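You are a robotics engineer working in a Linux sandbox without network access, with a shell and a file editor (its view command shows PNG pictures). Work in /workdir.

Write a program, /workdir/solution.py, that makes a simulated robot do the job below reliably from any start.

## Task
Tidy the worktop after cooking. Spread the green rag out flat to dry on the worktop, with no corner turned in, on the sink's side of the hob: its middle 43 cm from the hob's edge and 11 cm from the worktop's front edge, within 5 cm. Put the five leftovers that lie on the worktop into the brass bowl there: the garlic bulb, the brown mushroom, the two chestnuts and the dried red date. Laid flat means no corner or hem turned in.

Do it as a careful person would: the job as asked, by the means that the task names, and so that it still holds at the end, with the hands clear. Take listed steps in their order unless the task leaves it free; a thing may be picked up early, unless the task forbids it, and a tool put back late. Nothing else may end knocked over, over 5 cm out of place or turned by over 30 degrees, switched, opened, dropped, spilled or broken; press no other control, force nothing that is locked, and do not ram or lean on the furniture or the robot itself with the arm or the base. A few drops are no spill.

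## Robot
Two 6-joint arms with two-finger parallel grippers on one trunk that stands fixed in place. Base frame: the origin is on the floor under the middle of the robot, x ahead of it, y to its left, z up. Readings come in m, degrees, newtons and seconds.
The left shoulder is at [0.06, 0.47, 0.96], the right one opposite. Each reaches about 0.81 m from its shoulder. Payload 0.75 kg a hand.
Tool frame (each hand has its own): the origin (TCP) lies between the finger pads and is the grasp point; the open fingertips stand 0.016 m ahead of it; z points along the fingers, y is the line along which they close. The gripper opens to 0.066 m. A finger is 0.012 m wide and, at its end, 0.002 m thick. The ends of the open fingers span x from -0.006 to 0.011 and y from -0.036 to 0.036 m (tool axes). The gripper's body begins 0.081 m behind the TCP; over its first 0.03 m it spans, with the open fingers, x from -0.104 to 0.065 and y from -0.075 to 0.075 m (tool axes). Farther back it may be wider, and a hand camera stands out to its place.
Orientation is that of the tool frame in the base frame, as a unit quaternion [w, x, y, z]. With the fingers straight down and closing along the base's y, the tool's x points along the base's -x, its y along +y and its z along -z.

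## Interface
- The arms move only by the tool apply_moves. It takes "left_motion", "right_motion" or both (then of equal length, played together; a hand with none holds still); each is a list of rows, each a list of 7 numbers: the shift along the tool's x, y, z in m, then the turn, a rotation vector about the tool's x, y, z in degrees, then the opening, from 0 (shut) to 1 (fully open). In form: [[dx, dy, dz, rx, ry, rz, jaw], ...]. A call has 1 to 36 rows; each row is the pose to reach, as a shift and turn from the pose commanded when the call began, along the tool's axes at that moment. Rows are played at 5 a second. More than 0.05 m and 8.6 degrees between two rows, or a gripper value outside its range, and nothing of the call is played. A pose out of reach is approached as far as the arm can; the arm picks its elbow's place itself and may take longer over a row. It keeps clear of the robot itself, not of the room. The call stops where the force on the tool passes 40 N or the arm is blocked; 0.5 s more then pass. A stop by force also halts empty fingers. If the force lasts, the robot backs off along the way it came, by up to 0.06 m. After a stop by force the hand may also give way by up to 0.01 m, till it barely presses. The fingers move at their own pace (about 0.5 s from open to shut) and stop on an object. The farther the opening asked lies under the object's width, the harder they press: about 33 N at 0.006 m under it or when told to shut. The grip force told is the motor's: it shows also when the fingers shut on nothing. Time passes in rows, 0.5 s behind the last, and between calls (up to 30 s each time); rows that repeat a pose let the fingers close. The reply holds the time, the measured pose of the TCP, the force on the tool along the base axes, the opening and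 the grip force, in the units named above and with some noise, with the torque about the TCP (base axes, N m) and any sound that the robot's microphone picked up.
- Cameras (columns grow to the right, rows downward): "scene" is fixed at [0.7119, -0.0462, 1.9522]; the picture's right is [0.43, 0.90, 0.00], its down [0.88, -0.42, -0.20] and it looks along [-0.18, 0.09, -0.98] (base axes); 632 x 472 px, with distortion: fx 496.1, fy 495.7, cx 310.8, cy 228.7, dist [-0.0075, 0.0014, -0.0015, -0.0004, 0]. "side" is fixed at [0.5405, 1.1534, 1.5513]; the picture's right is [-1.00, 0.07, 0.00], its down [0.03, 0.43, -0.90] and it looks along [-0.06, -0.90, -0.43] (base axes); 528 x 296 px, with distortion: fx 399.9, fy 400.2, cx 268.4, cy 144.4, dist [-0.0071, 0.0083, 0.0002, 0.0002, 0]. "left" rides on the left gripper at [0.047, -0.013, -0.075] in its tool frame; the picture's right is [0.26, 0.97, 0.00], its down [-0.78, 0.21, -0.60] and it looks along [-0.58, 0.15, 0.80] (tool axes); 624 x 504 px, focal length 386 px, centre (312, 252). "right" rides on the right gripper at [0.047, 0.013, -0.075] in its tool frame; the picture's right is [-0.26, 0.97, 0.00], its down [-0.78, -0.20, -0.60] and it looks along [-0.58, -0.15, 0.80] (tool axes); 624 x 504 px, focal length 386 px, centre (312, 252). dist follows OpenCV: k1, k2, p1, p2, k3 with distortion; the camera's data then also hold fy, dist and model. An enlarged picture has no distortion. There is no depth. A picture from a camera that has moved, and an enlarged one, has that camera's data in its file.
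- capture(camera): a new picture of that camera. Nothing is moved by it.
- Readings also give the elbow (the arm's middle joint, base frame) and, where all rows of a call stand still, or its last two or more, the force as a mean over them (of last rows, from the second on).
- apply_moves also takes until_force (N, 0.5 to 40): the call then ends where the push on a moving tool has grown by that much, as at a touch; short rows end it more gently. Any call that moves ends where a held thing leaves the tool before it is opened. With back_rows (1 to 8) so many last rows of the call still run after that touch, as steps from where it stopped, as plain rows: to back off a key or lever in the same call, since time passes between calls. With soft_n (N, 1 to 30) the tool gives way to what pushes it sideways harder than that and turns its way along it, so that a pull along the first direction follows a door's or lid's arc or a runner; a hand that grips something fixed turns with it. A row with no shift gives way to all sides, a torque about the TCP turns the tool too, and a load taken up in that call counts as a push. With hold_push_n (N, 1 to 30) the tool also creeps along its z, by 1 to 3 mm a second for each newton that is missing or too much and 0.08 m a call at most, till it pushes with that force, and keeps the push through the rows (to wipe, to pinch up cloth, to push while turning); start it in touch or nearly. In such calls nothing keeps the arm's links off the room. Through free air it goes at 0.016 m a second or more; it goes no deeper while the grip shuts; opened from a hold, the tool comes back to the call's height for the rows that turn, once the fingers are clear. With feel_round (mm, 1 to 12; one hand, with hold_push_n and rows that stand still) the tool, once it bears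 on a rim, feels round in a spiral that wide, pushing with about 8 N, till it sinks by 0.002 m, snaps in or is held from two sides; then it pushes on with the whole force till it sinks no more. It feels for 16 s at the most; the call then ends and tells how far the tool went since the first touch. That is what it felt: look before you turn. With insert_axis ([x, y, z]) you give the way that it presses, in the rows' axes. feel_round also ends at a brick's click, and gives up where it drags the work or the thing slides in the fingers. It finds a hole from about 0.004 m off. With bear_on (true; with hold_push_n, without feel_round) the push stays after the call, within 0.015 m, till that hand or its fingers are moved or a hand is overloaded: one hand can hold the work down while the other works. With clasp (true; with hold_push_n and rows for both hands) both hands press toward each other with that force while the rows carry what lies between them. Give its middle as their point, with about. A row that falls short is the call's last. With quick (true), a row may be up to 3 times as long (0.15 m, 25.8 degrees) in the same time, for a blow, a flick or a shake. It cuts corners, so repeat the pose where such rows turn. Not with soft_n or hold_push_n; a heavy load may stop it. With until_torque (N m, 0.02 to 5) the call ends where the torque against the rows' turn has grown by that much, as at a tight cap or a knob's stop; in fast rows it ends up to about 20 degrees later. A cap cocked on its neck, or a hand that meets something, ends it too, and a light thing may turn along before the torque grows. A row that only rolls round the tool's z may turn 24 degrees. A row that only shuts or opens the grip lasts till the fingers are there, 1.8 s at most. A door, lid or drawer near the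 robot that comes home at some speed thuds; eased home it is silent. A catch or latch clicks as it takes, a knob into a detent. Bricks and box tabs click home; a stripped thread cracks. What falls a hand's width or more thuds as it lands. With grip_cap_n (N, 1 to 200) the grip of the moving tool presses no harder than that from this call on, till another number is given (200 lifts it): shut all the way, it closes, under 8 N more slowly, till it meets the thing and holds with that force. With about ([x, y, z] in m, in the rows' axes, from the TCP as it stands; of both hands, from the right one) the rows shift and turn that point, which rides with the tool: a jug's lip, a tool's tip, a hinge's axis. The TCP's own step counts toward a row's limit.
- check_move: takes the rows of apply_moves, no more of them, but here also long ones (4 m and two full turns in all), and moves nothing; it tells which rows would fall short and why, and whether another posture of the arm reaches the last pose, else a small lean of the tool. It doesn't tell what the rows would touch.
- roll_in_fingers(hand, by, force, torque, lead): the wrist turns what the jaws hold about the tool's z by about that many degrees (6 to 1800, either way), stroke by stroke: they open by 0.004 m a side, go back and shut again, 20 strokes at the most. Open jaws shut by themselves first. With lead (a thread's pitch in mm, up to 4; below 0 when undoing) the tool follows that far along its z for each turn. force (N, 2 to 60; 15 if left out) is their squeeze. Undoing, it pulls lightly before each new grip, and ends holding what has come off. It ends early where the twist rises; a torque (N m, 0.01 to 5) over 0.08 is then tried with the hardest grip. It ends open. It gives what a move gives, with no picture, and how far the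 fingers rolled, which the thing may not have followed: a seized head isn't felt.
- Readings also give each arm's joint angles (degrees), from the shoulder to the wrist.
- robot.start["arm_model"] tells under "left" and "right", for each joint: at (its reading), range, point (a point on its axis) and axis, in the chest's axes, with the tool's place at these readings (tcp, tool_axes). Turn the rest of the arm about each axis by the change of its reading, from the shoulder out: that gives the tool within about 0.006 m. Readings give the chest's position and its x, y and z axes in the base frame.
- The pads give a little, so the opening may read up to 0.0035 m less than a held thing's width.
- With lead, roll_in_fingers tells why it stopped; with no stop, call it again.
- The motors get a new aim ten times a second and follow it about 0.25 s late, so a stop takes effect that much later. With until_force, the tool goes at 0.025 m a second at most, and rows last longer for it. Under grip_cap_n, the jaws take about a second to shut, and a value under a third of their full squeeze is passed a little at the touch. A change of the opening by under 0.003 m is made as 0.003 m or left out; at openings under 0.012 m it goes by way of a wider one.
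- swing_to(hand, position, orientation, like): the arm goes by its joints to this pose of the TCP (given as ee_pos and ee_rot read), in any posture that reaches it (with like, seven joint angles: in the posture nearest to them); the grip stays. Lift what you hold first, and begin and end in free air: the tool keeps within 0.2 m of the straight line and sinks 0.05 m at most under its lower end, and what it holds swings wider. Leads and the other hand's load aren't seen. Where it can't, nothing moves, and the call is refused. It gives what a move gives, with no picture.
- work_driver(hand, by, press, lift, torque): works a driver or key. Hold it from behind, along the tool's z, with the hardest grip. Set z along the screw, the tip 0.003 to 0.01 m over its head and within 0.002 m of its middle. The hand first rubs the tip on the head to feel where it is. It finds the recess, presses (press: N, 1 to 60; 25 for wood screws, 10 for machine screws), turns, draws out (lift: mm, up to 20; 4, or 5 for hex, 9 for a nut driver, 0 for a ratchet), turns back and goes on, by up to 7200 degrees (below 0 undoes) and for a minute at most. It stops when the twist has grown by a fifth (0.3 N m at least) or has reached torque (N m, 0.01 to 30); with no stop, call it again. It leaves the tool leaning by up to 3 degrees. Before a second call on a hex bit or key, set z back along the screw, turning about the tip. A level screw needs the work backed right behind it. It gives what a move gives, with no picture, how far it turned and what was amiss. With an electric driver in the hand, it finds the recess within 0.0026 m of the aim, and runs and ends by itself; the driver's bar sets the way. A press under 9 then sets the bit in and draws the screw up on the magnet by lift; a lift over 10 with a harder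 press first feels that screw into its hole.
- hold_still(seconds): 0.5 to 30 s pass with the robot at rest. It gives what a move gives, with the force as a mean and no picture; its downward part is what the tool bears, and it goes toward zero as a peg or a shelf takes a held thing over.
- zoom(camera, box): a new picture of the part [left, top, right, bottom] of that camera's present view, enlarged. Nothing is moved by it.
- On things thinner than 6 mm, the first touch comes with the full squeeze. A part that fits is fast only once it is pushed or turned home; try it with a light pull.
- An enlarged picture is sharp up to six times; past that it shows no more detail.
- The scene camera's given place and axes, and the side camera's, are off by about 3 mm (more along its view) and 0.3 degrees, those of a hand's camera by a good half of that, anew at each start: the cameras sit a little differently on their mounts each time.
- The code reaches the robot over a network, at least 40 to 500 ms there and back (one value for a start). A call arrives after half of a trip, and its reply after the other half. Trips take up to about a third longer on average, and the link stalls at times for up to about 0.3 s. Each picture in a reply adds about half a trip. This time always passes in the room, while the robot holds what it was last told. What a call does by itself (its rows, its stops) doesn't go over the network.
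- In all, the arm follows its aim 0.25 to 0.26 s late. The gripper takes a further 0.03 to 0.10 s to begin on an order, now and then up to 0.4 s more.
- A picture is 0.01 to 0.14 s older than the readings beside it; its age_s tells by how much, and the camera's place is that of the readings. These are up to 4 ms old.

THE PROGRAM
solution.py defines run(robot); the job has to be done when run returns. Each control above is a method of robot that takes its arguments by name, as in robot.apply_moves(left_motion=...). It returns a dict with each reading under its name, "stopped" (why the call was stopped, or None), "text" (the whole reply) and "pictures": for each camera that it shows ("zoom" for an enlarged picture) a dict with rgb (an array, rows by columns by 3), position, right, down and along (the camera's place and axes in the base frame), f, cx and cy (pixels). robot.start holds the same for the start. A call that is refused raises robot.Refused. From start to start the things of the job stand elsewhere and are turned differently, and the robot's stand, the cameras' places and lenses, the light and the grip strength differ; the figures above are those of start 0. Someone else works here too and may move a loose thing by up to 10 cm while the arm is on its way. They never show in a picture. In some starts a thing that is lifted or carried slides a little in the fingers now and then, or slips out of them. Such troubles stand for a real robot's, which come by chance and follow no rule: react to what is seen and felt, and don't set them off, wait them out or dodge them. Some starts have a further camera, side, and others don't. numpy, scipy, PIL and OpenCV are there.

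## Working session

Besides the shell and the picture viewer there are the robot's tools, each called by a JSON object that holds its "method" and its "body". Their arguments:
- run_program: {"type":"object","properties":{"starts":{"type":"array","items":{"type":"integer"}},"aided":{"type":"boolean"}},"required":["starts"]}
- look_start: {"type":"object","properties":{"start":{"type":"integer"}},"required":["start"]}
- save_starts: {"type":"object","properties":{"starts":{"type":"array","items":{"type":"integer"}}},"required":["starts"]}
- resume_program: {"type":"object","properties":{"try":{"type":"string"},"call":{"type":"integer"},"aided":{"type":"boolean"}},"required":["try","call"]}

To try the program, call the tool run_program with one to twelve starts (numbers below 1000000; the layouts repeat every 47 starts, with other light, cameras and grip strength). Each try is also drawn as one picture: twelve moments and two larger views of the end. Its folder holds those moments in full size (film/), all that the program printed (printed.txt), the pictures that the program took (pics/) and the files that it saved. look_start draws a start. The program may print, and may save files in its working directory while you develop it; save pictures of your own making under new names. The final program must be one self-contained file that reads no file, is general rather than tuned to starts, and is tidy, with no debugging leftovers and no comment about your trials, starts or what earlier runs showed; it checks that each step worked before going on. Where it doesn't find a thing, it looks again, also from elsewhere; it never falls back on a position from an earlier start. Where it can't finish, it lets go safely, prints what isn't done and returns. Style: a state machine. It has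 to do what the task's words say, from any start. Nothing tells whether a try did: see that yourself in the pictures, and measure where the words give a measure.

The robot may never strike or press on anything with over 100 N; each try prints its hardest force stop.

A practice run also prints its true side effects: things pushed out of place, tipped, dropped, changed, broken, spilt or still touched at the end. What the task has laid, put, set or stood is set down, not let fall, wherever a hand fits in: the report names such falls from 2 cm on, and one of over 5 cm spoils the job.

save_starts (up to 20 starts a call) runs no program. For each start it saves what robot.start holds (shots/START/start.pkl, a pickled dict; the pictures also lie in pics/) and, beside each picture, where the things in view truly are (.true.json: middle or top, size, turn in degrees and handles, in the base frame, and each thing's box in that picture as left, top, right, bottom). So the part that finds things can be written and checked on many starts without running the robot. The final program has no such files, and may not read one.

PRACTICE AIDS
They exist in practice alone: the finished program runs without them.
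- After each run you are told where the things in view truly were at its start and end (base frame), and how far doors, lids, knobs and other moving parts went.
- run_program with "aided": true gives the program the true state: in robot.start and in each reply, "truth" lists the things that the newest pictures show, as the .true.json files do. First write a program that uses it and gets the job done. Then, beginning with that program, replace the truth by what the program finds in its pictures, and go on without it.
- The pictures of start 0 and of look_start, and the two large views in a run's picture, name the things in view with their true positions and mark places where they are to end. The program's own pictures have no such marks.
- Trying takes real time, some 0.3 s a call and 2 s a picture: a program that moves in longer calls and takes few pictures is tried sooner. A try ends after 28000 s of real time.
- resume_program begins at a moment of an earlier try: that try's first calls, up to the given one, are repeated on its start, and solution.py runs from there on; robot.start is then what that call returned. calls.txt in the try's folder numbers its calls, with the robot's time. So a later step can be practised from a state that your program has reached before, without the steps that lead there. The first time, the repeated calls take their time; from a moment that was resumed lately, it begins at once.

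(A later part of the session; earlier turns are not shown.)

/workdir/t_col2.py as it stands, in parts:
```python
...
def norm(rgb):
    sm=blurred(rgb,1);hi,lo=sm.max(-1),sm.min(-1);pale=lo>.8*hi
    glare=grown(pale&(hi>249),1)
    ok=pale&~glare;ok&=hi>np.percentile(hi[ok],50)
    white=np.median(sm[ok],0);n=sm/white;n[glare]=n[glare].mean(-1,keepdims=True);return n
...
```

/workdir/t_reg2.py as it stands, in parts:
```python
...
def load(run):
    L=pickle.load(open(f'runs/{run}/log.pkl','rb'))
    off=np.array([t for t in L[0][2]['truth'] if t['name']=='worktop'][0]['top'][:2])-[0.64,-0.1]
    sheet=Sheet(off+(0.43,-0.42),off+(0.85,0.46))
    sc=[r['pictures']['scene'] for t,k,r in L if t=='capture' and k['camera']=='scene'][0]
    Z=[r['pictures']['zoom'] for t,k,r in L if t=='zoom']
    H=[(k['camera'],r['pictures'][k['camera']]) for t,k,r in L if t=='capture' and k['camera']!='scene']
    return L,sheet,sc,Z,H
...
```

View /workdir/runs/008_start26/film.png

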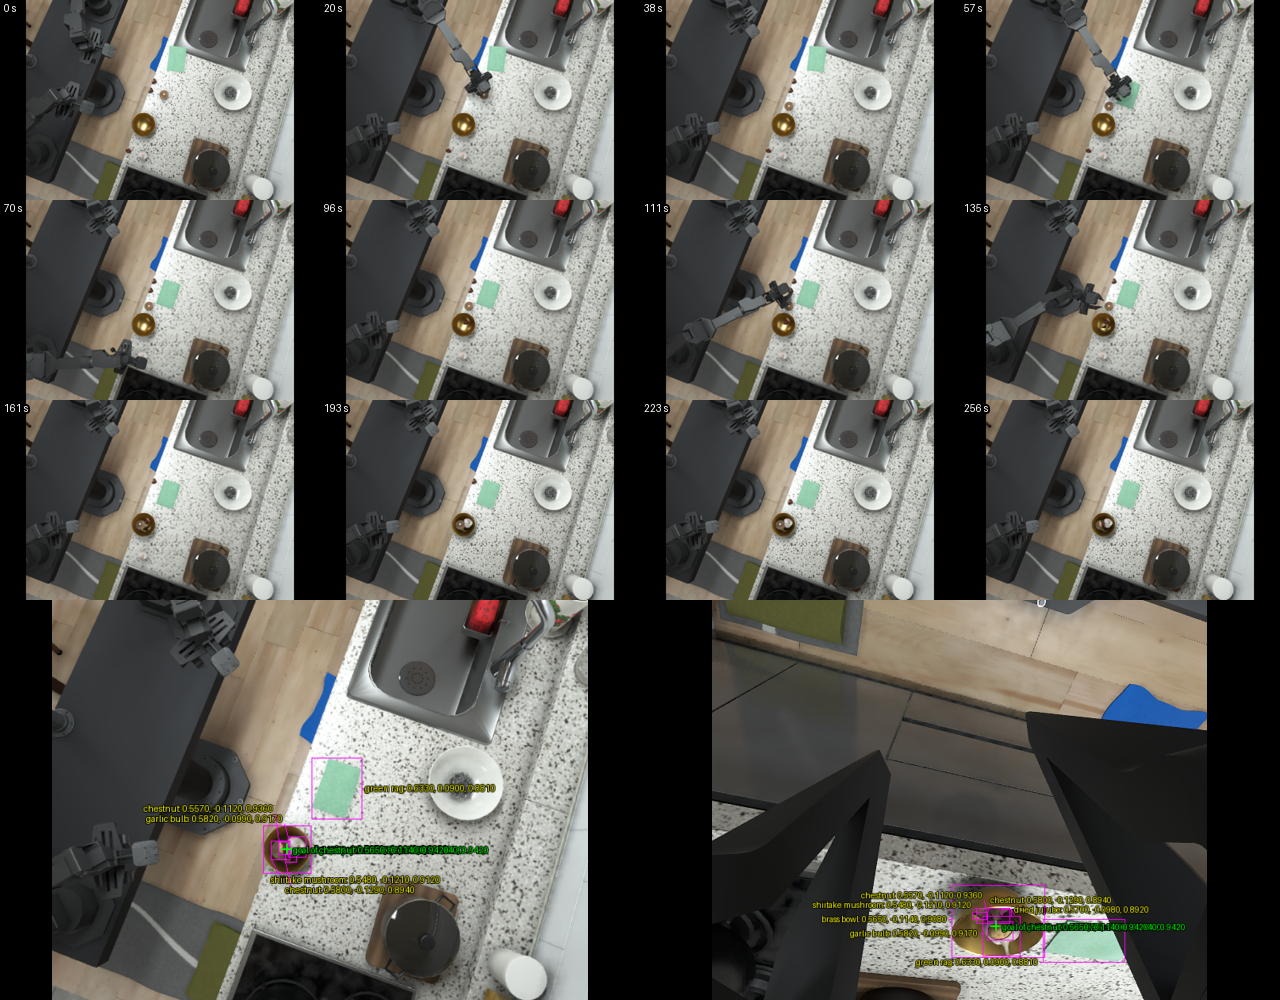

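```bash
cd /workdir; ls -la --time-style=full-iso runs/008_start8 runs/008_start8/pics; cat runs/008_start8/debug.txt | cut -c1-260; echo ---; cat runs/008_start8/printed.txt; for s in 0 2 26; do ls -la --time-style=full-iso runs/008_start$s | grep 'solution.py\|film.png\|debug\|survey00'; done
```

```text
runs/008_start8:
total 8752
drwxr-xr-x  4 agent agent    4096 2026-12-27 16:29:53.377793669 +0000 .
drwxr-xr-x 17 agent agent    4096 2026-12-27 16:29:48.333793456 +0000 ..
drwxr-xr-x  2 agent agent 3964928 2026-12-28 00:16:25.747457646 +0000 .link
-rw-r--r--  1 agent agent 2408359 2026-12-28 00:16:24.842974302 +0000 debug.txt
drwxr-xr-x  2 agent agent    4096 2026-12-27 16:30:11.042097102 +0000 pics
-rw-r--r--  1 agent agent 2413148 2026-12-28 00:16:24.842974302 +0000 printed.txt
-rw-r--r--  1 agent agent   59989 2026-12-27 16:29:45.341793330 +0000 solution.py
-rw-r--r--  1 agent agent   83318 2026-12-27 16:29:53.381346530 +0000 survey00.jpg

runs/008_start8/pics:
total 5088
drwxr-xr-x 2 agent agent   4096 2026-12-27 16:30:11.042097102 +0000 .
drwxr-xr-x 4 agent agent   4096 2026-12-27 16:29:53.377793669 +0000 ..
-rw-r--r-- 1 agent agent    196 1970-01-01 00:00:00.000000000 +0000 000_left.json
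-rw-r--r-- 1 agent agent 472981 1970-01-01 00:00:00.000000000 +0000 000_left.png
-rw-r--r-- 1 agent agent    198 1970-01-01 00:00:00.000000000 +0000 000_right.json
-rw-r--r-- 1 agent agent 476186 1970-01-01 00:00:00.000000000 +0000 000_right.png
-rw-r--r-- 1 agent agent    278 1970-01-01 00:00:00.000000000 +0000 000_scene.json
-rw-r--r-- 1 agent agent 421163 1970-01-01 00:00:00.000000000 +0000 000_scene.png
-rw-r--r-- 1 agent agent    275 1970-01-01 00:00:00.000000000 +0000 000_side.json
-rw-r--r-- 1 agent agent 280609 1970-01-01 00:00:00.000000000 +0000 000_side.png
-rw-r--r-- 1 agent agent    278 1970-01-01 00:00:00.000000000 +0000 004_scene.json
-rw-r--r-- 1 agent agent 418667 1970-01-01 00:00:00.000000000 +0000 004_scene.png
-rw-r--r-- 1 agent agent    198 1970-01-01 00:00:00.000000000 +0000 005_zoom.json
-rw-r--r-- 1 agent agent 420411 1970-01-01 00:00:00.000000000 +0000 005_zoom.png
-rw-r--r-- 1 agent agent    199 1970-01-01 00:00:00.000000000 +0000 006_zoom.json
-rw-r--r-- 1 agent agent 406076 1970-01-01 00:00:00.000000000 +0000 006_zoom.png
-rw-r--r-- 1 agent agent    198 1970-01-01 00:00:00.000000000 +0000 007_zoom.json
-rw-r--r-- 1 agent agent 379347 1970-01-01 00:00:00.000000000 +0000 007_zoom.png
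-rw-r--r-- 1 agent agent    196 1970-01-01 00:00:00.000000000 +0000 008_left.json
-rw-r--r-- 1 agent agent 465554 1970-01-01 00:00:00.000000000 +0000 008_left.png
-rw-r--r-- 1 agent agent    199 1970-01-01 00:00:00.000000000 +0000 009_right.json
-rw-r--r-- 1 agent agent 466670 1970-01-01 00:00:00.000000000 +0000 009_right.png
-rw-r--r-- 1 agent agent    198 1970-01-01 00:00:00.000000000 +0000 012_right.json
-rw-r--r-- 1 agent agent 470192 1970-01-01 00:00:00.000000000 +0000 012_right.png
-rw-r--r-- 1 agent agent    199 1970-01-01 00:00:00.000000000 +0000 019_right.json
-rw-r--r-- 1 agent agent 452119 1970-01-01 00:00:00.000000000 +0000 019_right.png
STATE begin
move left 9 t 2.4 miss mm [-0.3 -0.6 -2. ] ways [-1 -1  1  0 -1 -1] travel [-10.4 -22.   34.4   0.3 -12.9 -40.1] excess [ 0.05 -0.01 -0.37 -0.07  0.42 -0.3 ] F [9.6, -13.1, 7.7] jaw 0.0659 0.1
move right 10 t 5.1 miss mm [ 1.4 -0.2 -2. ] ways [-1 -1  1 -1 -1 -1] travel [-10.6 -24.4  37.6  -0.3 -13.8 -40.6] excess [ 0.06 -0.14 -0.24  0.24  0.35 -0.02] F [9.8, 12.3, 8.3] jaw 0.0659 0.0
STATE survey
  [3 capture]
TRUTH [('rag', 0.56, 0.299, 0.881, 1.0), ('jujube', 0.485, -0.275, 0.888, 0), ('bowl', 0.515, -0.114, 0.908, 0), ('bulb', 0.57, -0.231, 0.898, 10), ('mushroom', 0.618, 0.031, 0.897, 0), ('chestnut', 0.485, 0.075, 0.89, 0), ('chestnut', 0.485, 0.13, 0.89, 0)]
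SURVEY 0 rag (array([0.088, 0.64 ]), array([0.1  , 0.149], dtype=float32)) bowl [ 0.511 -0.113] [('date', 0.483, -0.274), ('mushroom', 0.613, 0.032), ('chestnut', 0.479, 0.13), ('chestnut', 0.479, 0.075), ('garlic', 0.567, -0.228)] in: []
  [7 capture]
   locate 50 300 241 8.1
   locate 8 258 248 0.6
look left [0.2415 0.2505 1.08  ] surprise mm [-8.1 -0.4  2.3] deg [ 1.4 -0.4 -1.3]
  [8 capture]
   locate 50 240 164 7.4
   locate 8 159 146 0.3
look right [ 0.2444 -0.2472  1.0762] surprise mm [-6.9  2.8 -1.3] deg [-1.9 -0.6  2.6]
STATE decide
STATE pick
PLAN mushroom right worktop at [0.606 0.029 0.914] yaw 24 tilt 56 width 0.012 open 0.036 cost 5.5 8.4 release [ 0.531 -0.281  0.914] tilt 56.0
move right 16 t 13.0 miss mm [ 0.6 -0.1  5.5] ways [-1  1 -1 -1 -1  1] travel [ -0.5  60.1 -51.9 -37.2 -55.4  22.9] excess [ 0.08  0.21  0.5  -0.31 -0.32  0.22] F [-18.6, -22.8, -1.8] jaw 0.0359 0.1
  [10 capture]
   locate 14 142 142 5.2
   locate 8 149 149 0.1
look right [0.576  0.0119 0.9746] surprise mm [-0.9 -3.9 -3.5] deg [ 0.3  0.1 -0.2]
still there mushroom 22 22 0
move right 8 t 15.7 miss mm [1.3 1.1 4.5] ways [-1  1 -1 -1 -1  1] travel [ -1.1  14.7 -19.8   4.7   3.4  -6.1] excess [ 0.05 -0.29  1.58 -0.44 -0.53  0.52] F [-21.9, -25.5, 2.1] jaw 0.0359 0.0
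move right 5 t 17.4 miss mm [ 1.9  1.3 11.3] ways [-1  1  1 -1 -1  1] travel [-0.1  0.1  1.2 -1.1 -1.8  1.6] excess [ 0.11 -0.04  0.93 -0.6  -0.41  0.62] F [5.3, 7.6, 5.1] jaw 0.0359 0.1
descend miss [ 1.9  1.3 11.4]
grip right 0.0 t 19.6 jaw 0.0088 11.3
STATE carry
move right 25 t 24.7 miss mm [-0.7  8.4 27.2] ways [-1  1  1 -1  1  1] travel [-23.5 -52.3  83.9 -22.6 -36.   15.9] excess [  -1.51    2.99    4.05 -122.28    6.42  121.16] F [10.3, 7.8, -3.4] jaw 0.0088 11.8
STATE place
  [15 capture]
   locate 14 58 57 1.5
   locate 8 59 59 0.1
look right [ 0.5327 -0.267   0.9606] surprise mm [-0.3  0.5  1.2] deg [-0.1  0.   0.3]
move right 7 t 26.0 miss mm [-1.4  7.8 31.4] ways [-1  1  1 -1  1  1] travel [-0.  -0.1  0.3 -9.8 -0.1  9.8] excess [  -1.5     3.71    4.21 -120.9     7.61  119.37] F [9.9, 5.9, -3.3] jaw 0.0088 11.2
move right 14 t 29.6 miss mm [-1.2  9.9 49.5] ways [-1  1  1 -1  1  1] travel [ 0.1 -0.9 -0.3  9.5 -0.2 -9.4] excess [  -1.47    5.71    4.86 -130.68    9.29  129.14] F [-0.1, 4.1, 3.0] jaw 0.0088 11.3
place miss [ 1.1 15.5 55.7]
grip right 0.024800000000000003 t 30.9 jaw 0.025 0.1
STATE withdraw
STATE recover
grip right 0.04 t 32.5 jaw 0.0399 0.1
STATE withdraw
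STATE recover
grip right 0.0549 t 34.1 jaw 0.0548 0.0
STATE withdraw
STATE recover
grip right 0.066 t 35.7 jaw 0.0659 0.1
STATE withdraw
STATE recover
grip right 0.066 t 37.1 jaw 0.0659 0.1
STATE withdraw
STATE recover
grip right 0.066 t 38.5 jaw 0.0659 0.1
STATE withdraw
STATE recover
grip right 0.066 t 39.9 jaw 0.0659 0.0
STATE withdraw
STATE recover
grip right 0.066 t 41.3 jaw 0.0659 0.1
STATE withdraw
STATE recover
grip right 0.066 t 42.7 jaw 0.0659 0.0
STATE withdraw
STATE recover
grip right 0.066 t 44.1 jaw 0.0659 0.0
STATE withdraw
STATE recover
grip right 0.066 t 45.5 jaw 0.0659 0.0
STATE withdraw
STATE recover
grip right 0.066 t 46.9 jaw 0.0659 0.2
STATE withdraw
STATE recover
grip right 0.066 t 48.4 jaw 0.0659 0.0
STATE withdraw
STATE recover
grip right 0.066 t 49.7 jaw 0.0659 0.1
STATE withdraw
STATE recover
grip right 0.066 t 51.1 jaw 0.0659 0.1
STATE withdraw
STATE recover
grip right 0.066 t 52.5 jaw 0.0659 0.0
STATE withdraw
STATE recover
grip right 0.066 t 54.2 jaw 0.0659 0.0
STATE withdraw
STATE recover
grip right 0.066 t 55.6 jaw 0.0659 0.0
STATE withdraw
STATE recover
grip right 0.066 t 57.0 jaw 0.0659 0.1
STATE withdraw
STATE recover
grip right 0.066 t 58.4 jaw 0.0659 0.1
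STATE withdraw
STATE recover
grip right 0.066 t 59.8 jaw 0.0659 0.0
STATE withdraw
STATE recover
grip right 0.066 t 61.2 jaw 0.0659 0.1
STATE withdraw
STATE recover
grip right 0.066 t 62.6 jaw 0.0659 0.0
STATE withdraw
STATE recover
grip right 0.066 t 64.0 jaw 0.0659 0.1
STATE withdraw
STATE recover
grip right 0.066 t 65.4 jaw 0.0659 0.2
STATE withdraw
STATE recover
grip right 0.066 t 66.8 jaw 0.0659 0.1
STATE withdraw
STATE recover
grip right 0.066 t 68.2 jaw 0.0659 0.1
STATE withdraw
STATE recover
grip right 0.066 t 69.6 jaw 0.0659 0.1
STATE withdraw
STATE recover
grip right 0.066 t 71.0 jaw 0.0659 0.2
STATE withdraw
STATE recover
grip right 0.066 t 72.5 jaw 0.0659 0.0
STATE withdraw
STATE recover
grip right 0.066 t 73.9 jaw 0.0659 0.2
STATE withdraw
STATE recover
grip right 0.066 t 75.3 jaw 0.0659 0.0
STATE withdraw
STATE recover
grip right 0.066 t 76.7 jaw 0.0659 0.1
STATE withdraw
STATE recover
grip right 0.066 t 78.1 jaw 0.0659 0.1
STATE withdraw
STATE recover
grip right 0.066 t 79.5 jaw 0.0659 0.2
STATE withdraw
STATE recover
grip right 0.066 t 80.9 jaw 0.0659 0.1
STATE withdraw
STATE recover
grip right 0.066 t 82.3 jaw 0.0659 0.0
STATE withdraw
STATE recover
grip right 0.066 t 83.7 jaw 0.0659 0.1
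STATE withdraw
STATE recover
grip right 0.066 t 85.1 jaw 0.0659 0.0
STATE withdraw
STATE recover
grip right 0.066 t 86.5 jaw 0.0659 0.1
STATE withdraw
STATE recover
grip right 0.066 t 87.9 jaw 0.0659 0.0
STATE withdraw
STATE recover
grip right 0.066 t 89.3 jaw 0.0659 0.1
STATE withdraw
STATE recover
grip right 0.066 t 90.7 jaw 0.0659 0.2
STATE withdraw
STATE recover
grip right 0.066 t 92.1 jaw 0.0659 0.0
STATE withdraw
STATE recover
grip right 0.066 t 93.5 jaw 0.0659 0.1
STATE withdraw
STATE recover
grip right 0.066 t 94.9 jaw 0.0659 0.2
STATE withdraw
STATE recover
grip right 0.066 t 96.3 jaw 0.0659 0.1
STATE withdraw
STATE recover
grip right 0.066 t 97.8 jaw 0.0659 0.1
STATE withdraw
STATE recover
grip right 0.066 t 99.1 jaw 0.0659 0.1
STATE withdraw
STATE recover
grip right 0.066 t 100.5 jaw 0.0659 0.0
STATE withdraw
STATE recover
grip right 0.066 t 102.0 jaw 0.0659 0.0
STATE withdraw
STATE recover
grip right 0.066 t 103.3 jaw 0.0659 0.1
STATE withdraw
STATE recover
grip right 0.066 t 104.7 jaw 0.0659 0.1
STATE withdraw
STATE recover
grip right 0.066 t 106.1 jaw 0.0659 0.1
STATE withdraw
STATE recover
grip right 0.066 t 107.5 jaw 0.0659 0.1
STATE withdraw
STATE recover
grip right 0.066 t 109.0 jaw 0.0659 0.0
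STATE withdraw
STATE recover
grip right 0.066 t 110.3 jaw 0.0659 0.0
STATE withdraw
STATE recover
grip right 0.066 t 111.7 jaw 0.0659 0.0
STATE withdraw
STATE recover
grip right 0.066 t 113.1 jaw 0.0659 0.0
STATE withdraw
STATE recover
grip right 0.066 t 114.5 jaw 0.0659 0.0
STATE withdraw
STATE recover
grip right 0.066 t 115.9 jaw 0.0659 0.0
STATE withdraw
STATE recover
grip right 0.066 t 117.3 jaw 0.0659 0.1
STATE withdraw
STATE recover
grip right 0.066 t 118.7 jaw 0.0659 0.0
STATE withdraw
STATE recover
grip right 0.066 t 120.2 jaw 0.0659 0.0
STATE withdraw
STATE recover
grip right 0.066 t 121.5 jaw 0.0659 0.2
STATE withdraw
STATE recover
grip right 0.066 t 123.0 jaw 0.0659 0.0
STATE withdraw
STATE recover
grip right 0.066 t 124.4 jaw 0.0659 0.0
STATE withdraw
STATE recover
grip right 0.066 t 125.8 jaw 0.0659 0.0
STATE withdraw
STATE recover
grip right 0.066 t 127.2 jaw 0.0659 0.0
STATE withdraw
STATE recover
grip right 0.066 t 128.6 jaw 0.0659 0.0
STATE withdraw
STATE recover
grip right 0.066 t 130.0 jaw 0.0659 0.0
STATE withdraw
STATE recover
grip right 0.066 t 131.4 jaw 0.0659 0.1
STATE withdraw
STATE recover
grip right 0.066 t 132.8 jaw 0.0659 0.1
STATE withdraw
STATE recover
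grip right 0.066 t 134.2 jaw 0.0659 0.0
STATE withdraw
STATE recover
grip right 0.066 t 135.7 jaw 0.0659 0.0
STATE withdraw
STATE recover
grip right 0.066 t 137.0 jaw 0.0659 0.1
STATE withdraw
STATE recover
grip right 0.066 t 138.4 jaw 0.0659 0.1
STATE withdraw
STATE recover
grip right 0.066 t 139.8 jaw 0.0659 0.0
STATE withdraw
STATE recover
grip right 0.066 t 141.2 jaw 0.0659 0.2
STATE withdraw
STATE recover
grip right 0.066 t 142.6 jaw 0.0659 0.1
STATE withdraw
STATE recover
grip right 0.066 t 144.0 jaw 0.0659 0.0
STATE withdraw
STATE recover
grip right 0.066 t 145.4 jaw 0.0659 0.0
STATE withdraw
STATE recover
grip right 0.066 t 146.8 jaw 0.0659 0.0
STATE withdraw
STATE recover
grip right 0.066 t 148.3 jaw 0.0659 0.2
STATE withdraw
STATE recover
grip right 0.066 t 149.7 jaw 0.0659 0.0
STATE withdraw
STATE recover
grip right 0.066 t 151.1 jaw 0.0659 0.1
STATE withdraw
STATE recover
grip right 0.066 t 152.5 jaw 0.0659 0.0
STATE withdraw
STATE recover
grip right 0.066 t 153.9 jaw 0.0659 0.1
STATE withdraw
STATE recover
grip right 0.066 t 155.3 jaw 0.0659 0.0
STATE withdraw
STATE recover
grip right 0.066 t 156.7 jaw 0.0659 0.1
STATE withdraw
STATE recover
grip right 0.066 t 158.1 jaw 0.0659 0.1
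STATE withdraw
STATE recover
grip right 0.066 t 159.5 jaw 0.0659 0.1
STATE withdraw
STATE recover
grip right 0.066 t 160.9 jaw 0.0659 0.0
STATE withdraw
STATE recover
grip right 0.066 t 162.3 jaw 0.0659 0.1
STATE withdraw
STATE recover
grip right 0.066 t 163.7 jaw 0.0659 0.1
STATE withdraw
STATE recover
grip right 0.066 t 165.1 jaw 0.0659 0.0
STATE withdraw
STATE recover
grip right 0.066 t 166.5 jaw 0.0659 0.1
STATE withdraw
STATE recover
grip right 0.066 t 167.9 jaw 0.0659 0.0
STATE withdraw
STATE recover
grip right 0.066 t 169.4 jaw 0.0659 0.1
STATE withdraw
STATE recover
grip right 0.066 t 170.8 jaw 0.0659 0.1
STATE withdraw
STATE recover
grip right 0.066 t 172.2 jaw 0.0659 0.1
STATE withdraw
STATE recover
grip right 0.066 t 173.6 jaw 0.0659 0.1
STATE withdraw
STATE recover
grip right 0.066 t 175.0 jaw 0.0659 0.0
STATE withdraw
STATE recover
grip right 0.066 t 176.4 jaw 0.0659 0.1
STATE withdraw
STATE recover
grip right 0.066 t 177.8 jaw 0.0659 0.1
STATE withdraw
STATE recover
grip right 0.066 t 179.2 jaw 0.0659 0.0
STATE withdraw
STATE recover
grip right 0.066 t 180.6 jaw 0.0659 0.0
STATE withdraw
STATE recover
grip right 0.066 t 182.0 jaw 0.0659 0.1
STATE withdraw
STATE recover
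grip right 0.066 t 183.4 jaw 0.0659 0.1
STATE withdraw
STATE recover
grip right 0.066 t 184.8 jaw 0.0659 0.1
STATE withdraw
STATE recover
grip right 0.066 t 186.2 jaw 0.0659 0.0
STATE withdraw
STATE recover
grip right 0.066 t 187.6 jaw 0.0659 0.2
STATE withdraw
STATE recover
grip right 0.066 t 189.0 jaw 0.0659 0.0
STATE withdraw
STATE recover
grip right 0.066 t 190.4 jaw 0.0659 0.0
STATE withdraw
STATE recover
grip right 0.066 t 191.8 jaw 0.0659 0.0
STATE withdraw
STATE recover
grip right 0.066 t 193.3 jaw 0.0659 0.0
STATE withdraw
STATE recover
grip right 0.066 t 194.7 jaw 0.0659 0.0
STATE withdraw
STATE recover
grip right 0.066 t 196.1 jaw 0.0659 0.0
STATE withdraw
STATE recover
grip right 0.066 t 197.5 jaw 0.0659 0.0
STATE withdraw
STATE recover
grip right 0.066 t 198.9 jaw 0.0659 0.0
STATE withdraw
STATE recover
grip right 0.066 t 200.3 jaw 0.0659 0.1
STATE withdraw
STATE recover
grip right 0.066 t 201.7 jaw 0.0659 0.0
STATE withdraw
STATE recover
grip right 0.066 t 203.1 jaw 0.0659 0.0
STATE withdraw
STATE recover
grip right 0.066 t 204.5 jaw 0.0659 0.0
STATE withdraw
STATE recover
grip right 0.066 t 205.9 jaw 0.0659 0.0
STATE withdraw
STATE recover
grip right 0.066 t 207.2 jaw 0.0659 0.1
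STATE withdraw
STATE recover
grip right 0.066 t 208.7 jaw 0.0659 0.0
STATE withdraw
STATE recover
grip right 0.066 t 210.1 jaw 0.0659 0.0
STATE withdraw
STATE recover
grip right 0.066 t 211.5 jaw 0.0659 0.1
STATE withdraw
STATE recover
grip right 0.066 t 212.8 jaw 0.0659 0.1
STATE withdraw
STATE recover
grip right 0.066 t 214.2 jaw 0.0659 0.1
STATE withdraw
STATE recover
grip right 0.066 t 215.6 jaw 0.0659 0.0
STATE withdraw
STATE recover
grip right 0.066 t 217.0 jaw 0.0659 0.1
STATE withdraw
STATE recover
grip right 0.066 t 218.4 jaw 0.0659 0.0
< truncated lines 479-135834 >
...othing moved
Stopped in withdraw: row 2 steps farther than a row can; nothing moved
Stopped in withdraw: row 2 steps farther than a row can; nothing moved
Stopped in withdraw: row 2 steps farther than a row can; nothing moved
Stopped in withdraw: row 2 steps farther than a row can; nothing moved
Stopped in withdraw: row 2 steps farther than a row can; nothing moved
Stopped in withdraw: row 2 steps farther than a row can; nothing moved
Stopped in withdraw: row 2 steps farther than a row can; nothing moved
Stopped in withdraw: row 2 steps farther than a row can; nothing moved
Stopped in withdraw: row 2 steps farther than a row can; nothing moved
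Stopped in withdraw: row 2 steps farther than a row can; nothing moved
Stopped in withdraw: row 2 steps farther than a row can; nothing moved
Stopped in withdraw: row 2 steps farther than a row can; nothing moved
Stopped in withdraw: row 2 steps farther than a row can; nothing moved
Stopped in withdraw: row 2 steps farther than a row can; nothing moved
Stopped in withdraw: row 2 steps farther than a row can; nothing moved
Stopped in withdraw: row 2 steps farther than a row can; nothing moved
Stopped in withdraw: row 2 steps farther than a row can; nothing moved
Stopped in withdraw: row 2 steps farther than a row can; nothing moved
Stopped in withdraw: row 2 steps farther than a row can; nothing moved
Stopped in withdraw: row 2 steps farther than a row can; nothing moved
Stopped in withdraw: row 2 steps farther than a row can; nothing moved
Stopped in withdraw: row 2 steps farther than a row can; nothing moved
Stopped in withdraw: row 2 steps farther than a row can; nothing moved
Stopped in withdraw: row 2 steps farther than a row can; nothing moved
Stopped in withdraw: row 2 steps farther than a row can; nothing moved
Stopped in withdraw: row 2 steps farther than a row can; nothing moved
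Stopped in withdraw: row 2 steps farther than a row can; nothing moved
Stopped in withdraw: row 2 steps farther than a row can; nothing moved
Stopped in withdraw: row 2 steps farther than a row can; nothing moved
Stopped in withdraw: row 2 steps farther than a row can; nothing moved
Stopped in withdraw: row 2 steps farther than a row can; nothing moved
Stopped in withdraw: row 2 steps farther than a row can; nothing moved
Stopped in withdraw: row 2 steps farther than a row can; nothing moved
Stopped in withdraw: row 2 steps farther than a row can; nothing moved
Stopped in withdraw: row 2 steps farther than a row can; nothing moved
Stopped in withdraw: row 2 steps farther than a row can; nothing moved
Stopped in withdraw: row 2 steps farther than a row can; nothing moved
Stopped in withdraw: row 2 steps farther than a row can; nothing moved
Stopped in withdraw: row 2 steps farther than a row can; nothing moved
Stopped in withdraw: row 2 steps farther than a row can; nothing moved
Stopped in withdraw: row 2 steps farther than a row can; nothing moved
Stopped in withdraw: row 2 steps farther than a row can; nothing moved
Stopped in withdraw: row 2 steps farther than a row can; nothing moved
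Stopped in withdraw: row 2 steps farther than a row can; nothing moved
Stopped in withdraw: row 2 steps farther than a row can; nothing moved
Stopped in withdraw: row 2 steps farther than a row can; nothing moved
Stopped in withdraw: row 2 steps farther than a row can; nothing moved
Stopped in withdraw: row 2 steps farther than a row can; nothing moved
Stopped in withdraw: row 2 steps farther than a row can; nothing moved
Stopped in withdraw: row 2 steps farther than a row can; nothing moved
Stopped in withdraw: row 2 steps farther than a row can; nothing moved
Stopped in withdraw: row 2 steps farther than a row can; nothing moved
Stopped in withdraw: row 2 steps farther than a row can; nothing moved
Stopped in withdraw: row 2 steps farther than a row can; nothing moved
Stopped in withdraw: row 2 steps farther than a row can; nothing moved
Stopped in withdraw: row 2 steps farther than a row can; nothing moved
Stopped in withdraw: row 2 steps farther than a row can; nothing moved
Stopped in withdraw: row 2 steps farther than a row can; nothing moved
Stopped in withdraw: row 2 steps farther than a row can; nothing moved
Stopped in withdraw: row 2 steps farther than a row can; nothing moved
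Stopped in withdraw: row 2 steps farther than a row can; nothing moved
Stopped in withdraw: row 2 steps farther than a row can; nothing moved
Stopped in withdraw: row 2 steps farther than a row can; nothing moved
Stopped in withdraw: row 2 steps farther than a row can; nothing moved
Stopped in withdraw: row 2 steps farther than a row can; nothing moved
Stopped in withdraw: row 2 steps farther than a row can; nothing moved
Stopped in withdraw: row 2 steps farther than a row can; nothing moved
Stopped in withdraw: row 2 steps farther than a row can; nothing moved
Stopped in withdraw: row 2 steps farther than a row can; nothing moved
Stopped in withdraw: row 2 steps farther than a row can; nothing moved
Stopped in withdraw: row 2 steps farther than a row can; nothing moved
Stopped in withdraw: row 2 steps farther than a row can; nothing moved
Stopped in withdraw: row 2 steps farther than a row can; nothing moved
Stopped in withdraw: row 2 steps farther than a row can; nothing moved
Stopped in withdraw: row 2 steps farther than a row can; nothing moved
Stopped in withdraw: row 2 steps farther than a row can; nothing moved
Stopped in withdraw: row 2 steps farther than a row can; nothing moved
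Stopped in withdraw: row 2 steps farther than a row can; nothing moved
Stopped in withdraw: row 2 steps farther than a row can; nothing moved
Stopped in withdraw: row 2 steps farther than a row can; nothing moved
Stopped in withdraw: row 2 steps farther than a row can; nothing moved
Stopped in withdraw: row 2 steps farther than a row can; nothing moved
Stopped in withdraw: row 2 steps farther than a row can; nothing moved
Stopped in withdraw: row 2 steps farther than a row can; nothing moved
Stopped in withdraw: row 2 steps farther than a row can; nothing moved
Stopped in withdraw: row 2 steps farther than a row can; nothing moved
Stopped in withdraw: row 2 steps farther than a row can; nothing moved
Stopped in withdraw: row 2 steps farther than a row can; nothing moved
Stopped in withdraw: row 2 steps farther than a row can; nothing moved
Stopped in withdraw: row 2 steps farther than a row can; nothing moved
Stopped in withdraw: row 2 steps farther than a row can; nothing moved
Stopped in withdraw: row 2 steps farther than a row can; nothing moved
Stopped in withdraw: row 2 steps farther than a row can; nothing moved
Stopped in withdraw: row 2 steps farther than a row can; nothing moved
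Stopped in withdraw: row 2 steps farther than a row can; nothing moved
Stopped in withdraw: row 2 steps farther than a row can; nothing moved
Stopped in withdraw: row 2 steps farther than a row can; nothing moved
Stopped in withdraw: row 2 steps farther than a row can; nothing moved
Stopped in withdraw: row 2 steps farther than a row can; nothing moved
Stopped in withdraw: row 2 steps farther than a row can; nothing moved
Stopped in withdraw: row 2 steps farther than a row can; nothing moved
Stopped in withdraw: row 2 steps farther than a row can; nothing moved
Stopped in withdraw: row 2 steps farther than a row can; nothing moved
Stopped in withdraw: row 2 steps farther than a row can; nothing moved
Stopped in withdraw: row 2 steps farther than a row can; nothing moved
Stopped in withdraw: row 2 steps farther than a row can; nothing moved
Stopped in withdraw: row 2 steps farther than a row can; nothing moved
Stopped in withdraw: row 2 steps farther than a row can; nothing moved
Stopped in withdraw: row 2 steps farther than a row can; nothing moved
Stopped in withdraw: row 2 steps farther than a row can; nothing moved
Stopped in withdraw: row 2 steps farther than a row can; nothing moved
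Stopped in withdraw: row 2 steps farther than a row can; nothing moved
Stopped in withdraw: row 2 steps farther than a row can; nothing moved
Stopped in withdraw: row 2 steps farther than a row can; nothing moved
Stopped in withdraw: row 2 steps farther than a row can; nothing moved
Stopped in withdraw: row 2 steps farther than a row can; nothing moved
Stopped in withdraw: row 2 steps farther than a row can; nothing moved
Stopped in withdraw: row 2 steps farther than a row can; nothing moved
Stopped in withdraw: row 2 steps farther than a row can; nothing moved
Stopped in withdraw: row 2 steps farther than a row can; nothing moved
Stopped in withdraw: row 2 steps farther than a row can; nothing moved
Stopped in withdraw: row 2 steps farther than a row can; nothing moved
Stopped in withdraw: row 2 steps farther than a row can; nothing moved
Stopped in withdraw: row 2 steps farther than a row can; nothing moved
Stopped in withdraw: row 2 steps farther than a row can; nothing moved
Stopped in withdraw: row 2 steps farther than a row can; nothing moved
Stopped in withdraw: row 2 steps farther than a row can; nothing moved
Stopped in withdraw: row 2 steps farther than a row can; nothing moved
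Stopped in withdraw: row 2 steps farther than a row can; nothing moved
Stopped in withdraw: row 2 steps farther than a row can; nothing moved
Stopped in withdraw: row 2 steps farther than a row can; nothing moved
Stopped in withdraw: row 2 steps farther than a row can; nothing moved
Stopped in withdraw: row 2 steps farther than a row can; nothing moved
Stopped in withdraw: row 2 steps farther than a row can; nothing moved
Stopped in withdraw: row 2 steps farther than a row can; nothing moved
Stopped in withdraw: row 2 steps farther than a row can; nothing moved
Stopped in withdraw: row 2 steps farther than a row can; nothing moved
Stopped in withdraw: row 2 steps farther than a row can; nothing moved
Stopped in withdraw: row 2 steps farther than a row can; nothing moved
Stopped in withdraw: row 2 steps farther than a row can; nothing moved
Stopped in withdraw: row 2 steps farther than a row can; nothing moved
Stopped in withdraw: row 2 steps farther than a row can; nothing moved
Stopped in withdraw: row 2 steps farther than a row can; nothing moved
Stopped in withdraw: row 2 steps farther than a row can; nothing moved
Stopped in withdraw: row 2 steps farther than a row can; nothing moved
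Stopped in withdraw: row 2 steps farther than a row can; nothing moved
Stopped in withdraw: row 2 steps farther than a row can; nothing moved
Stopped in withdraw: row 2 steps farther than a row can; nothing moved
Stopped in withdraw: row 2 steps farther than a row can; nothing moved
Stopped in withdraw: row 2 steps farther than a row can; nothing moved
Stopped in withdraw: row 2 steps farther than a row can; nothing moved
Stopped in withdraw: row 2 steps farther than a row can; nothing moved
Stopped in withdraw: row 2 steps farther than a row can; nothing moved
Stopped in withdraw: row 2 steps farther than a row can; nothing moved
Stopped in withdraw: row 2 steps farther than a row can; nothing moved
Stopped in withdraw: row 2 steps farther than a row can; nothing moved
Stopped in withdraw: row 2 steps farther than a row can; nothing moved
Stopped in withdraw: row 2 steps farther than a row can; nothing moved
Stopped in withdraw: row 2 steps farther than a row can; nothing moved
Stopped in withdraw: row 2 steps farther than a row can; nothing moved
Stopped in withdraw: row 2 steps farther than a row can; nothing moved
Stopped in withdraw: row 2 steps farther than a row can; nothing moved
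Stopped in withdraw: row 2 steps farther than a row can; nothing moved
Stopped in withdraw: row 2 steps farther than a row can; nothing moved
Stopped in withdraw: row 2 steps farther than a row can; nothing moved
Stopped in withdraw: row 2 steps farther than a row can; nothing moved
Stopped in withdraw: row 2 steps farther than a row can; nothing moved
Stopped in withdraw: row 2 steps farther than a row can; nothing moved
Stopped in withdraw: row 2 steps farther than a row can; nothing moved
Stopped in withdraw: row 2 steps farther than a row can; nothing moved
Stopped in withdraw: row 2 steps farther than a row can; nothing moved
Stopped in withdraw: row 2 steps farther than a row can; nothing moved
Stopped in withdraw: row 2 steps farther than a row can; nothing moved
Stopped in withdraw: row 2 steps farther than a row can; nothing moved
Stopped in withdraw: row 2 steps farther than a row can; nothing moved
Stopped in withdraw: row 2 steps farther than a row can; nothing moved
Stopped in withdraw: row 2 steps farther than a row can; nothing moved
Stopped in withdraw: row 2 steps farther than a row can; nothing moved
Stopped in withdraw: row 2 steps farther than a row can; nothing moved
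Stopped in withdraw: row 2 steps farther than a row can; nothing moved
Stopped in withdraw: row 2 steps farther than a row can; nothing moved
Stopped in withdraw: row 2 steps farther than a row can; nothing moved
Stopped in withdraw: row 2 steps farther than a row can; nothing moved
Stopped in withdraw: row 2 steps farther than a row can; nothing moved
Stopped in withdraw: row 2 steps farther than a row can; nothing moved
Stopped in withdraw: row 2 steps farther than a row can; nothing moved
Stopped in withdraw: row 2 steps farther than a row can; nothing moved
Stopped in withdraw: row 2 steps farther than a row can; nothing moved
Stopped in withdraw: row 2 steps farther than a row can; nothing moved
Stopped in withdraw: row 2 steps farther than a row can; nothing moved
Stopped in withdraw: row 2 steps farther than a row can; nothing moved
Stopped in withdraw: row 2 steps farther than a row can; nothing moved
Stopped in withdraw: row 2 steps farther than a row can; nothing moved
Stopped in withdraw: row 2 steps farther than a row can; nothing moved
Stopped in withdraw: row 2 steps farther than a row can; nothing moved
Stopped in withdraw: row 2 steps farther than a row can; nothing moved
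Stopped in withdraw: row 2 steps farther than a row can; nothing moved
-rw-r--r--  1 agent agent   19894 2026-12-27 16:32:42.846126320 +0000 debug.txt
-rw-r--r--  1 agent agent 1524041 1970-01-01 00:00:00.000000000 +0000 film.png
-rw-r--r--  1 agent agent   59989 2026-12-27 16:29:48.342266535 +0000 solution.py
-rw-r--r--  1 agent agent   88640 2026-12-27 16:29:57.017793823 +0000 survey00.jpg
-rw-r--r--  1 agent agent   19807 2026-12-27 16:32:30.015759003 +0000 debug.txt
-rw-r--r--  1 agent agent 1462643 1970-01-01 00:00:00.000000000 +0000 film.png
-rw-r--r--  1 agent agent   59989 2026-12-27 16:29:48.149730878 +0000 solution.py
-rw-r--r--  1 agent agent   93603 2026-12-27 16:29:55.180317476 +0000 survey00.jpg
-rw-r--r--  1 agent agent   22584 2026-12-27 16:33:14.411590748 +0000 debug.txt
-rw-r--r--  1 agent agent 1362077 1970-01-01 00:00:00.000000000 +0000 film.png
-rw-r--r--  1 agent agent   59989 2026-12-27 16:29:47.908276665 +0000 solution.py
-rw-r--r--  1 agent agent   92161 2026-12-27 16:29:57.125483198 +0000 survey00.jpg
```

```bash
free -m; ps aux --sort=-%cpu | head -8; uptime
```

```text
               total        used        free      shared  buff/cache   available
Mem:            3984         387        3541          13         314        3597
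Swap:              0           0           0
USER       PID %CPU %MEM    VSZ   RSS TTY      STAT START   TIME COMMAND
root         1  0.4  0.3  65072 13112 ?        S<Ll Dec27   2:13 /process_api --firecracker-init --addr 0.0.0.0:2024 --max-ws-buffer-size 32768 --block-local-connections --log-vsock-port 5002 --control-vsock-port 5001 --listen-vsock-port 2024 --tcp-readiness-only --auth-required
root      3045  0.0  0.0      0     0 ?        I    00:22   0:00 [kdamond.0]
root      1997  0.0  0.0      0     0 ?        I    Dec27   0:07 [kworker/1:1-cgroup_pidlist_destroy]
root      2588  0.0  0.0      0     0 ?        I    Dec27   0:06 [kworker/0:2-virtio_vsock]
root        15  0.0  0.0      0     0 ?        I    Dec27   0:06 [rcu_preempt]
root        41  0.0  0.0      0     0 ?        S    Dec27   0:01 [kcompactd0]
 00:22:27 up  9:05,  0 users,  load average: 0.00, 0.02, 0.03
```

```bash
cd /workdir && rm -rf runs/008_start8/.link 2>/dev/null; head -c 6000 runs/008_start8/debug.txt > /tmp/d8 && cp /tmp/d8 runs/008_start8/debug.txt; : > runs/008_start8/printed.txt; cat t_plan.py lib.py; python3 - <<'E'
import pickle,numpy as np
s=pickle.load(open('/workdir/shots/0/start.pkl','rb'))
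m=s['arm_model']['right']
for k in ('at','range'): print(k,m[k])
p=np.array(m['point']); print(p, np.linalg.norm(np.diff(p,axis=0),axis=1).round(3), m['tcp'])
E
```

```text
from lib import *
import lib,json,sys,time,types
from t_see import see
lib.DEBUG=lambda *a:None
def show(T):
    g=T.grasp;R=T.release
    return f"{g.thing.kind.name[:4]}:{g.arm.hand[0]}{'B' if T.into_bowl else 'w'} t{g.tilt} c{g.cost:.1f}/{T.cost:.1f}"
for s in sys.argv[1:]:
    d=pickle.load(open(f'shots/{s}/start.pkl','rb'));sc=see([d['pictures']['scene']]);sc.gathered=[]
    arms=[Arm(types.SimpleNamespace(start=d),h) for h in HANDS];t0=time.time();o=[]
    def do(T):
        o.append(show(T));g=T.grasp;th=g.thing;c=T.release[0]+T.release[1]@g.in_tool(above(th.centre,th.kind.waist))
        n=th.moved(c[:2],bearing(T.release[1][:,1])-90-g.yaw);sc.loose.remove(th)
        if T.into_bowl: n.base=max(.006,c[2]-TOP-th.kind.waist-.008);sc.gathered.append(n);o[-1]+=f' h{(c[2]-TOP-th.kind.waist)*1000:.0f}'
        else: sc.loose.append(n);o[-1]+=f' @{(sc.worktop.measured(c[:2])*1000).round().astype(int)}'
    for k in range(4):
        P=Planner(sc,arms);S=P.next_slide()
        if S is None: o.append('NOSLIDE');break
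        B=P.in_the_way(S.laid)
        if not B:
            tip=S.end[0]+S.end[1]@TIP
            o.append(f'rag t{np.degrees(np.arccos(-S.end[1][2,2])):.0f} press{((tip[:2]-S.laid.centre)*1000).round().astype(int)} sh{((sc.worktop.measured(S.laid.centre)-[.11,.43])*1000).round().astype(int)}');sc.rag=S.laid;break
        T=P.set_aside(B[0],P.swept(S.laid))
        if T is None: o.append('NOASIDE');break
        do(T)
    for k in range(10):
        if not sc.loose: break
        order=Tidying.ORDER
        T=Planner(sc,arms).next_transfer(sorted(sc.loose,key=lambda t:order.index(t.kind)))
        if T is None: o.append('STUCK '+str([t.kind.name for t in sc.loose]));break
        do(T)
    print(s,(sc.worktop.corner-[.473,-.342]).round(2),f'{time.time()-t0:.0f}s',' | '.join(o),flush=True)
import glob
exec(''.join(open(f).read() for f in sorted(glob.glob('/workdir/src/[a-y]_*.py')))+open('/workdir/src/z_debug.py').read())
at [59.57, 11.57, 0.0, 57.81, -0.01, 111.24, 59.4]
range [[-175.0, 175.0], [-104.0, 70.0], [0.0, 0.0], [2.0, 178.0], [-175.0, 175.0], [-105.0, 126.0], [-175.0, 175.0]]
[[ 0.06   -0.47   -0.0481]
 [ 0.06   -0.47    0.    ]
 [ 0.06   -0.47    0.    ]
 [ 0.12   -0.3678  0.282 ]
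 [ 0.2148 -0.2064  0.3524]
 [ 0.2622 -0.1257  0.3876]
 [ 0.2617 -0.1267  0.2829]] [0.048 0.    0.306 0.2   0.1   0.105] [0.2612, -0.1276, 0.1879]
```

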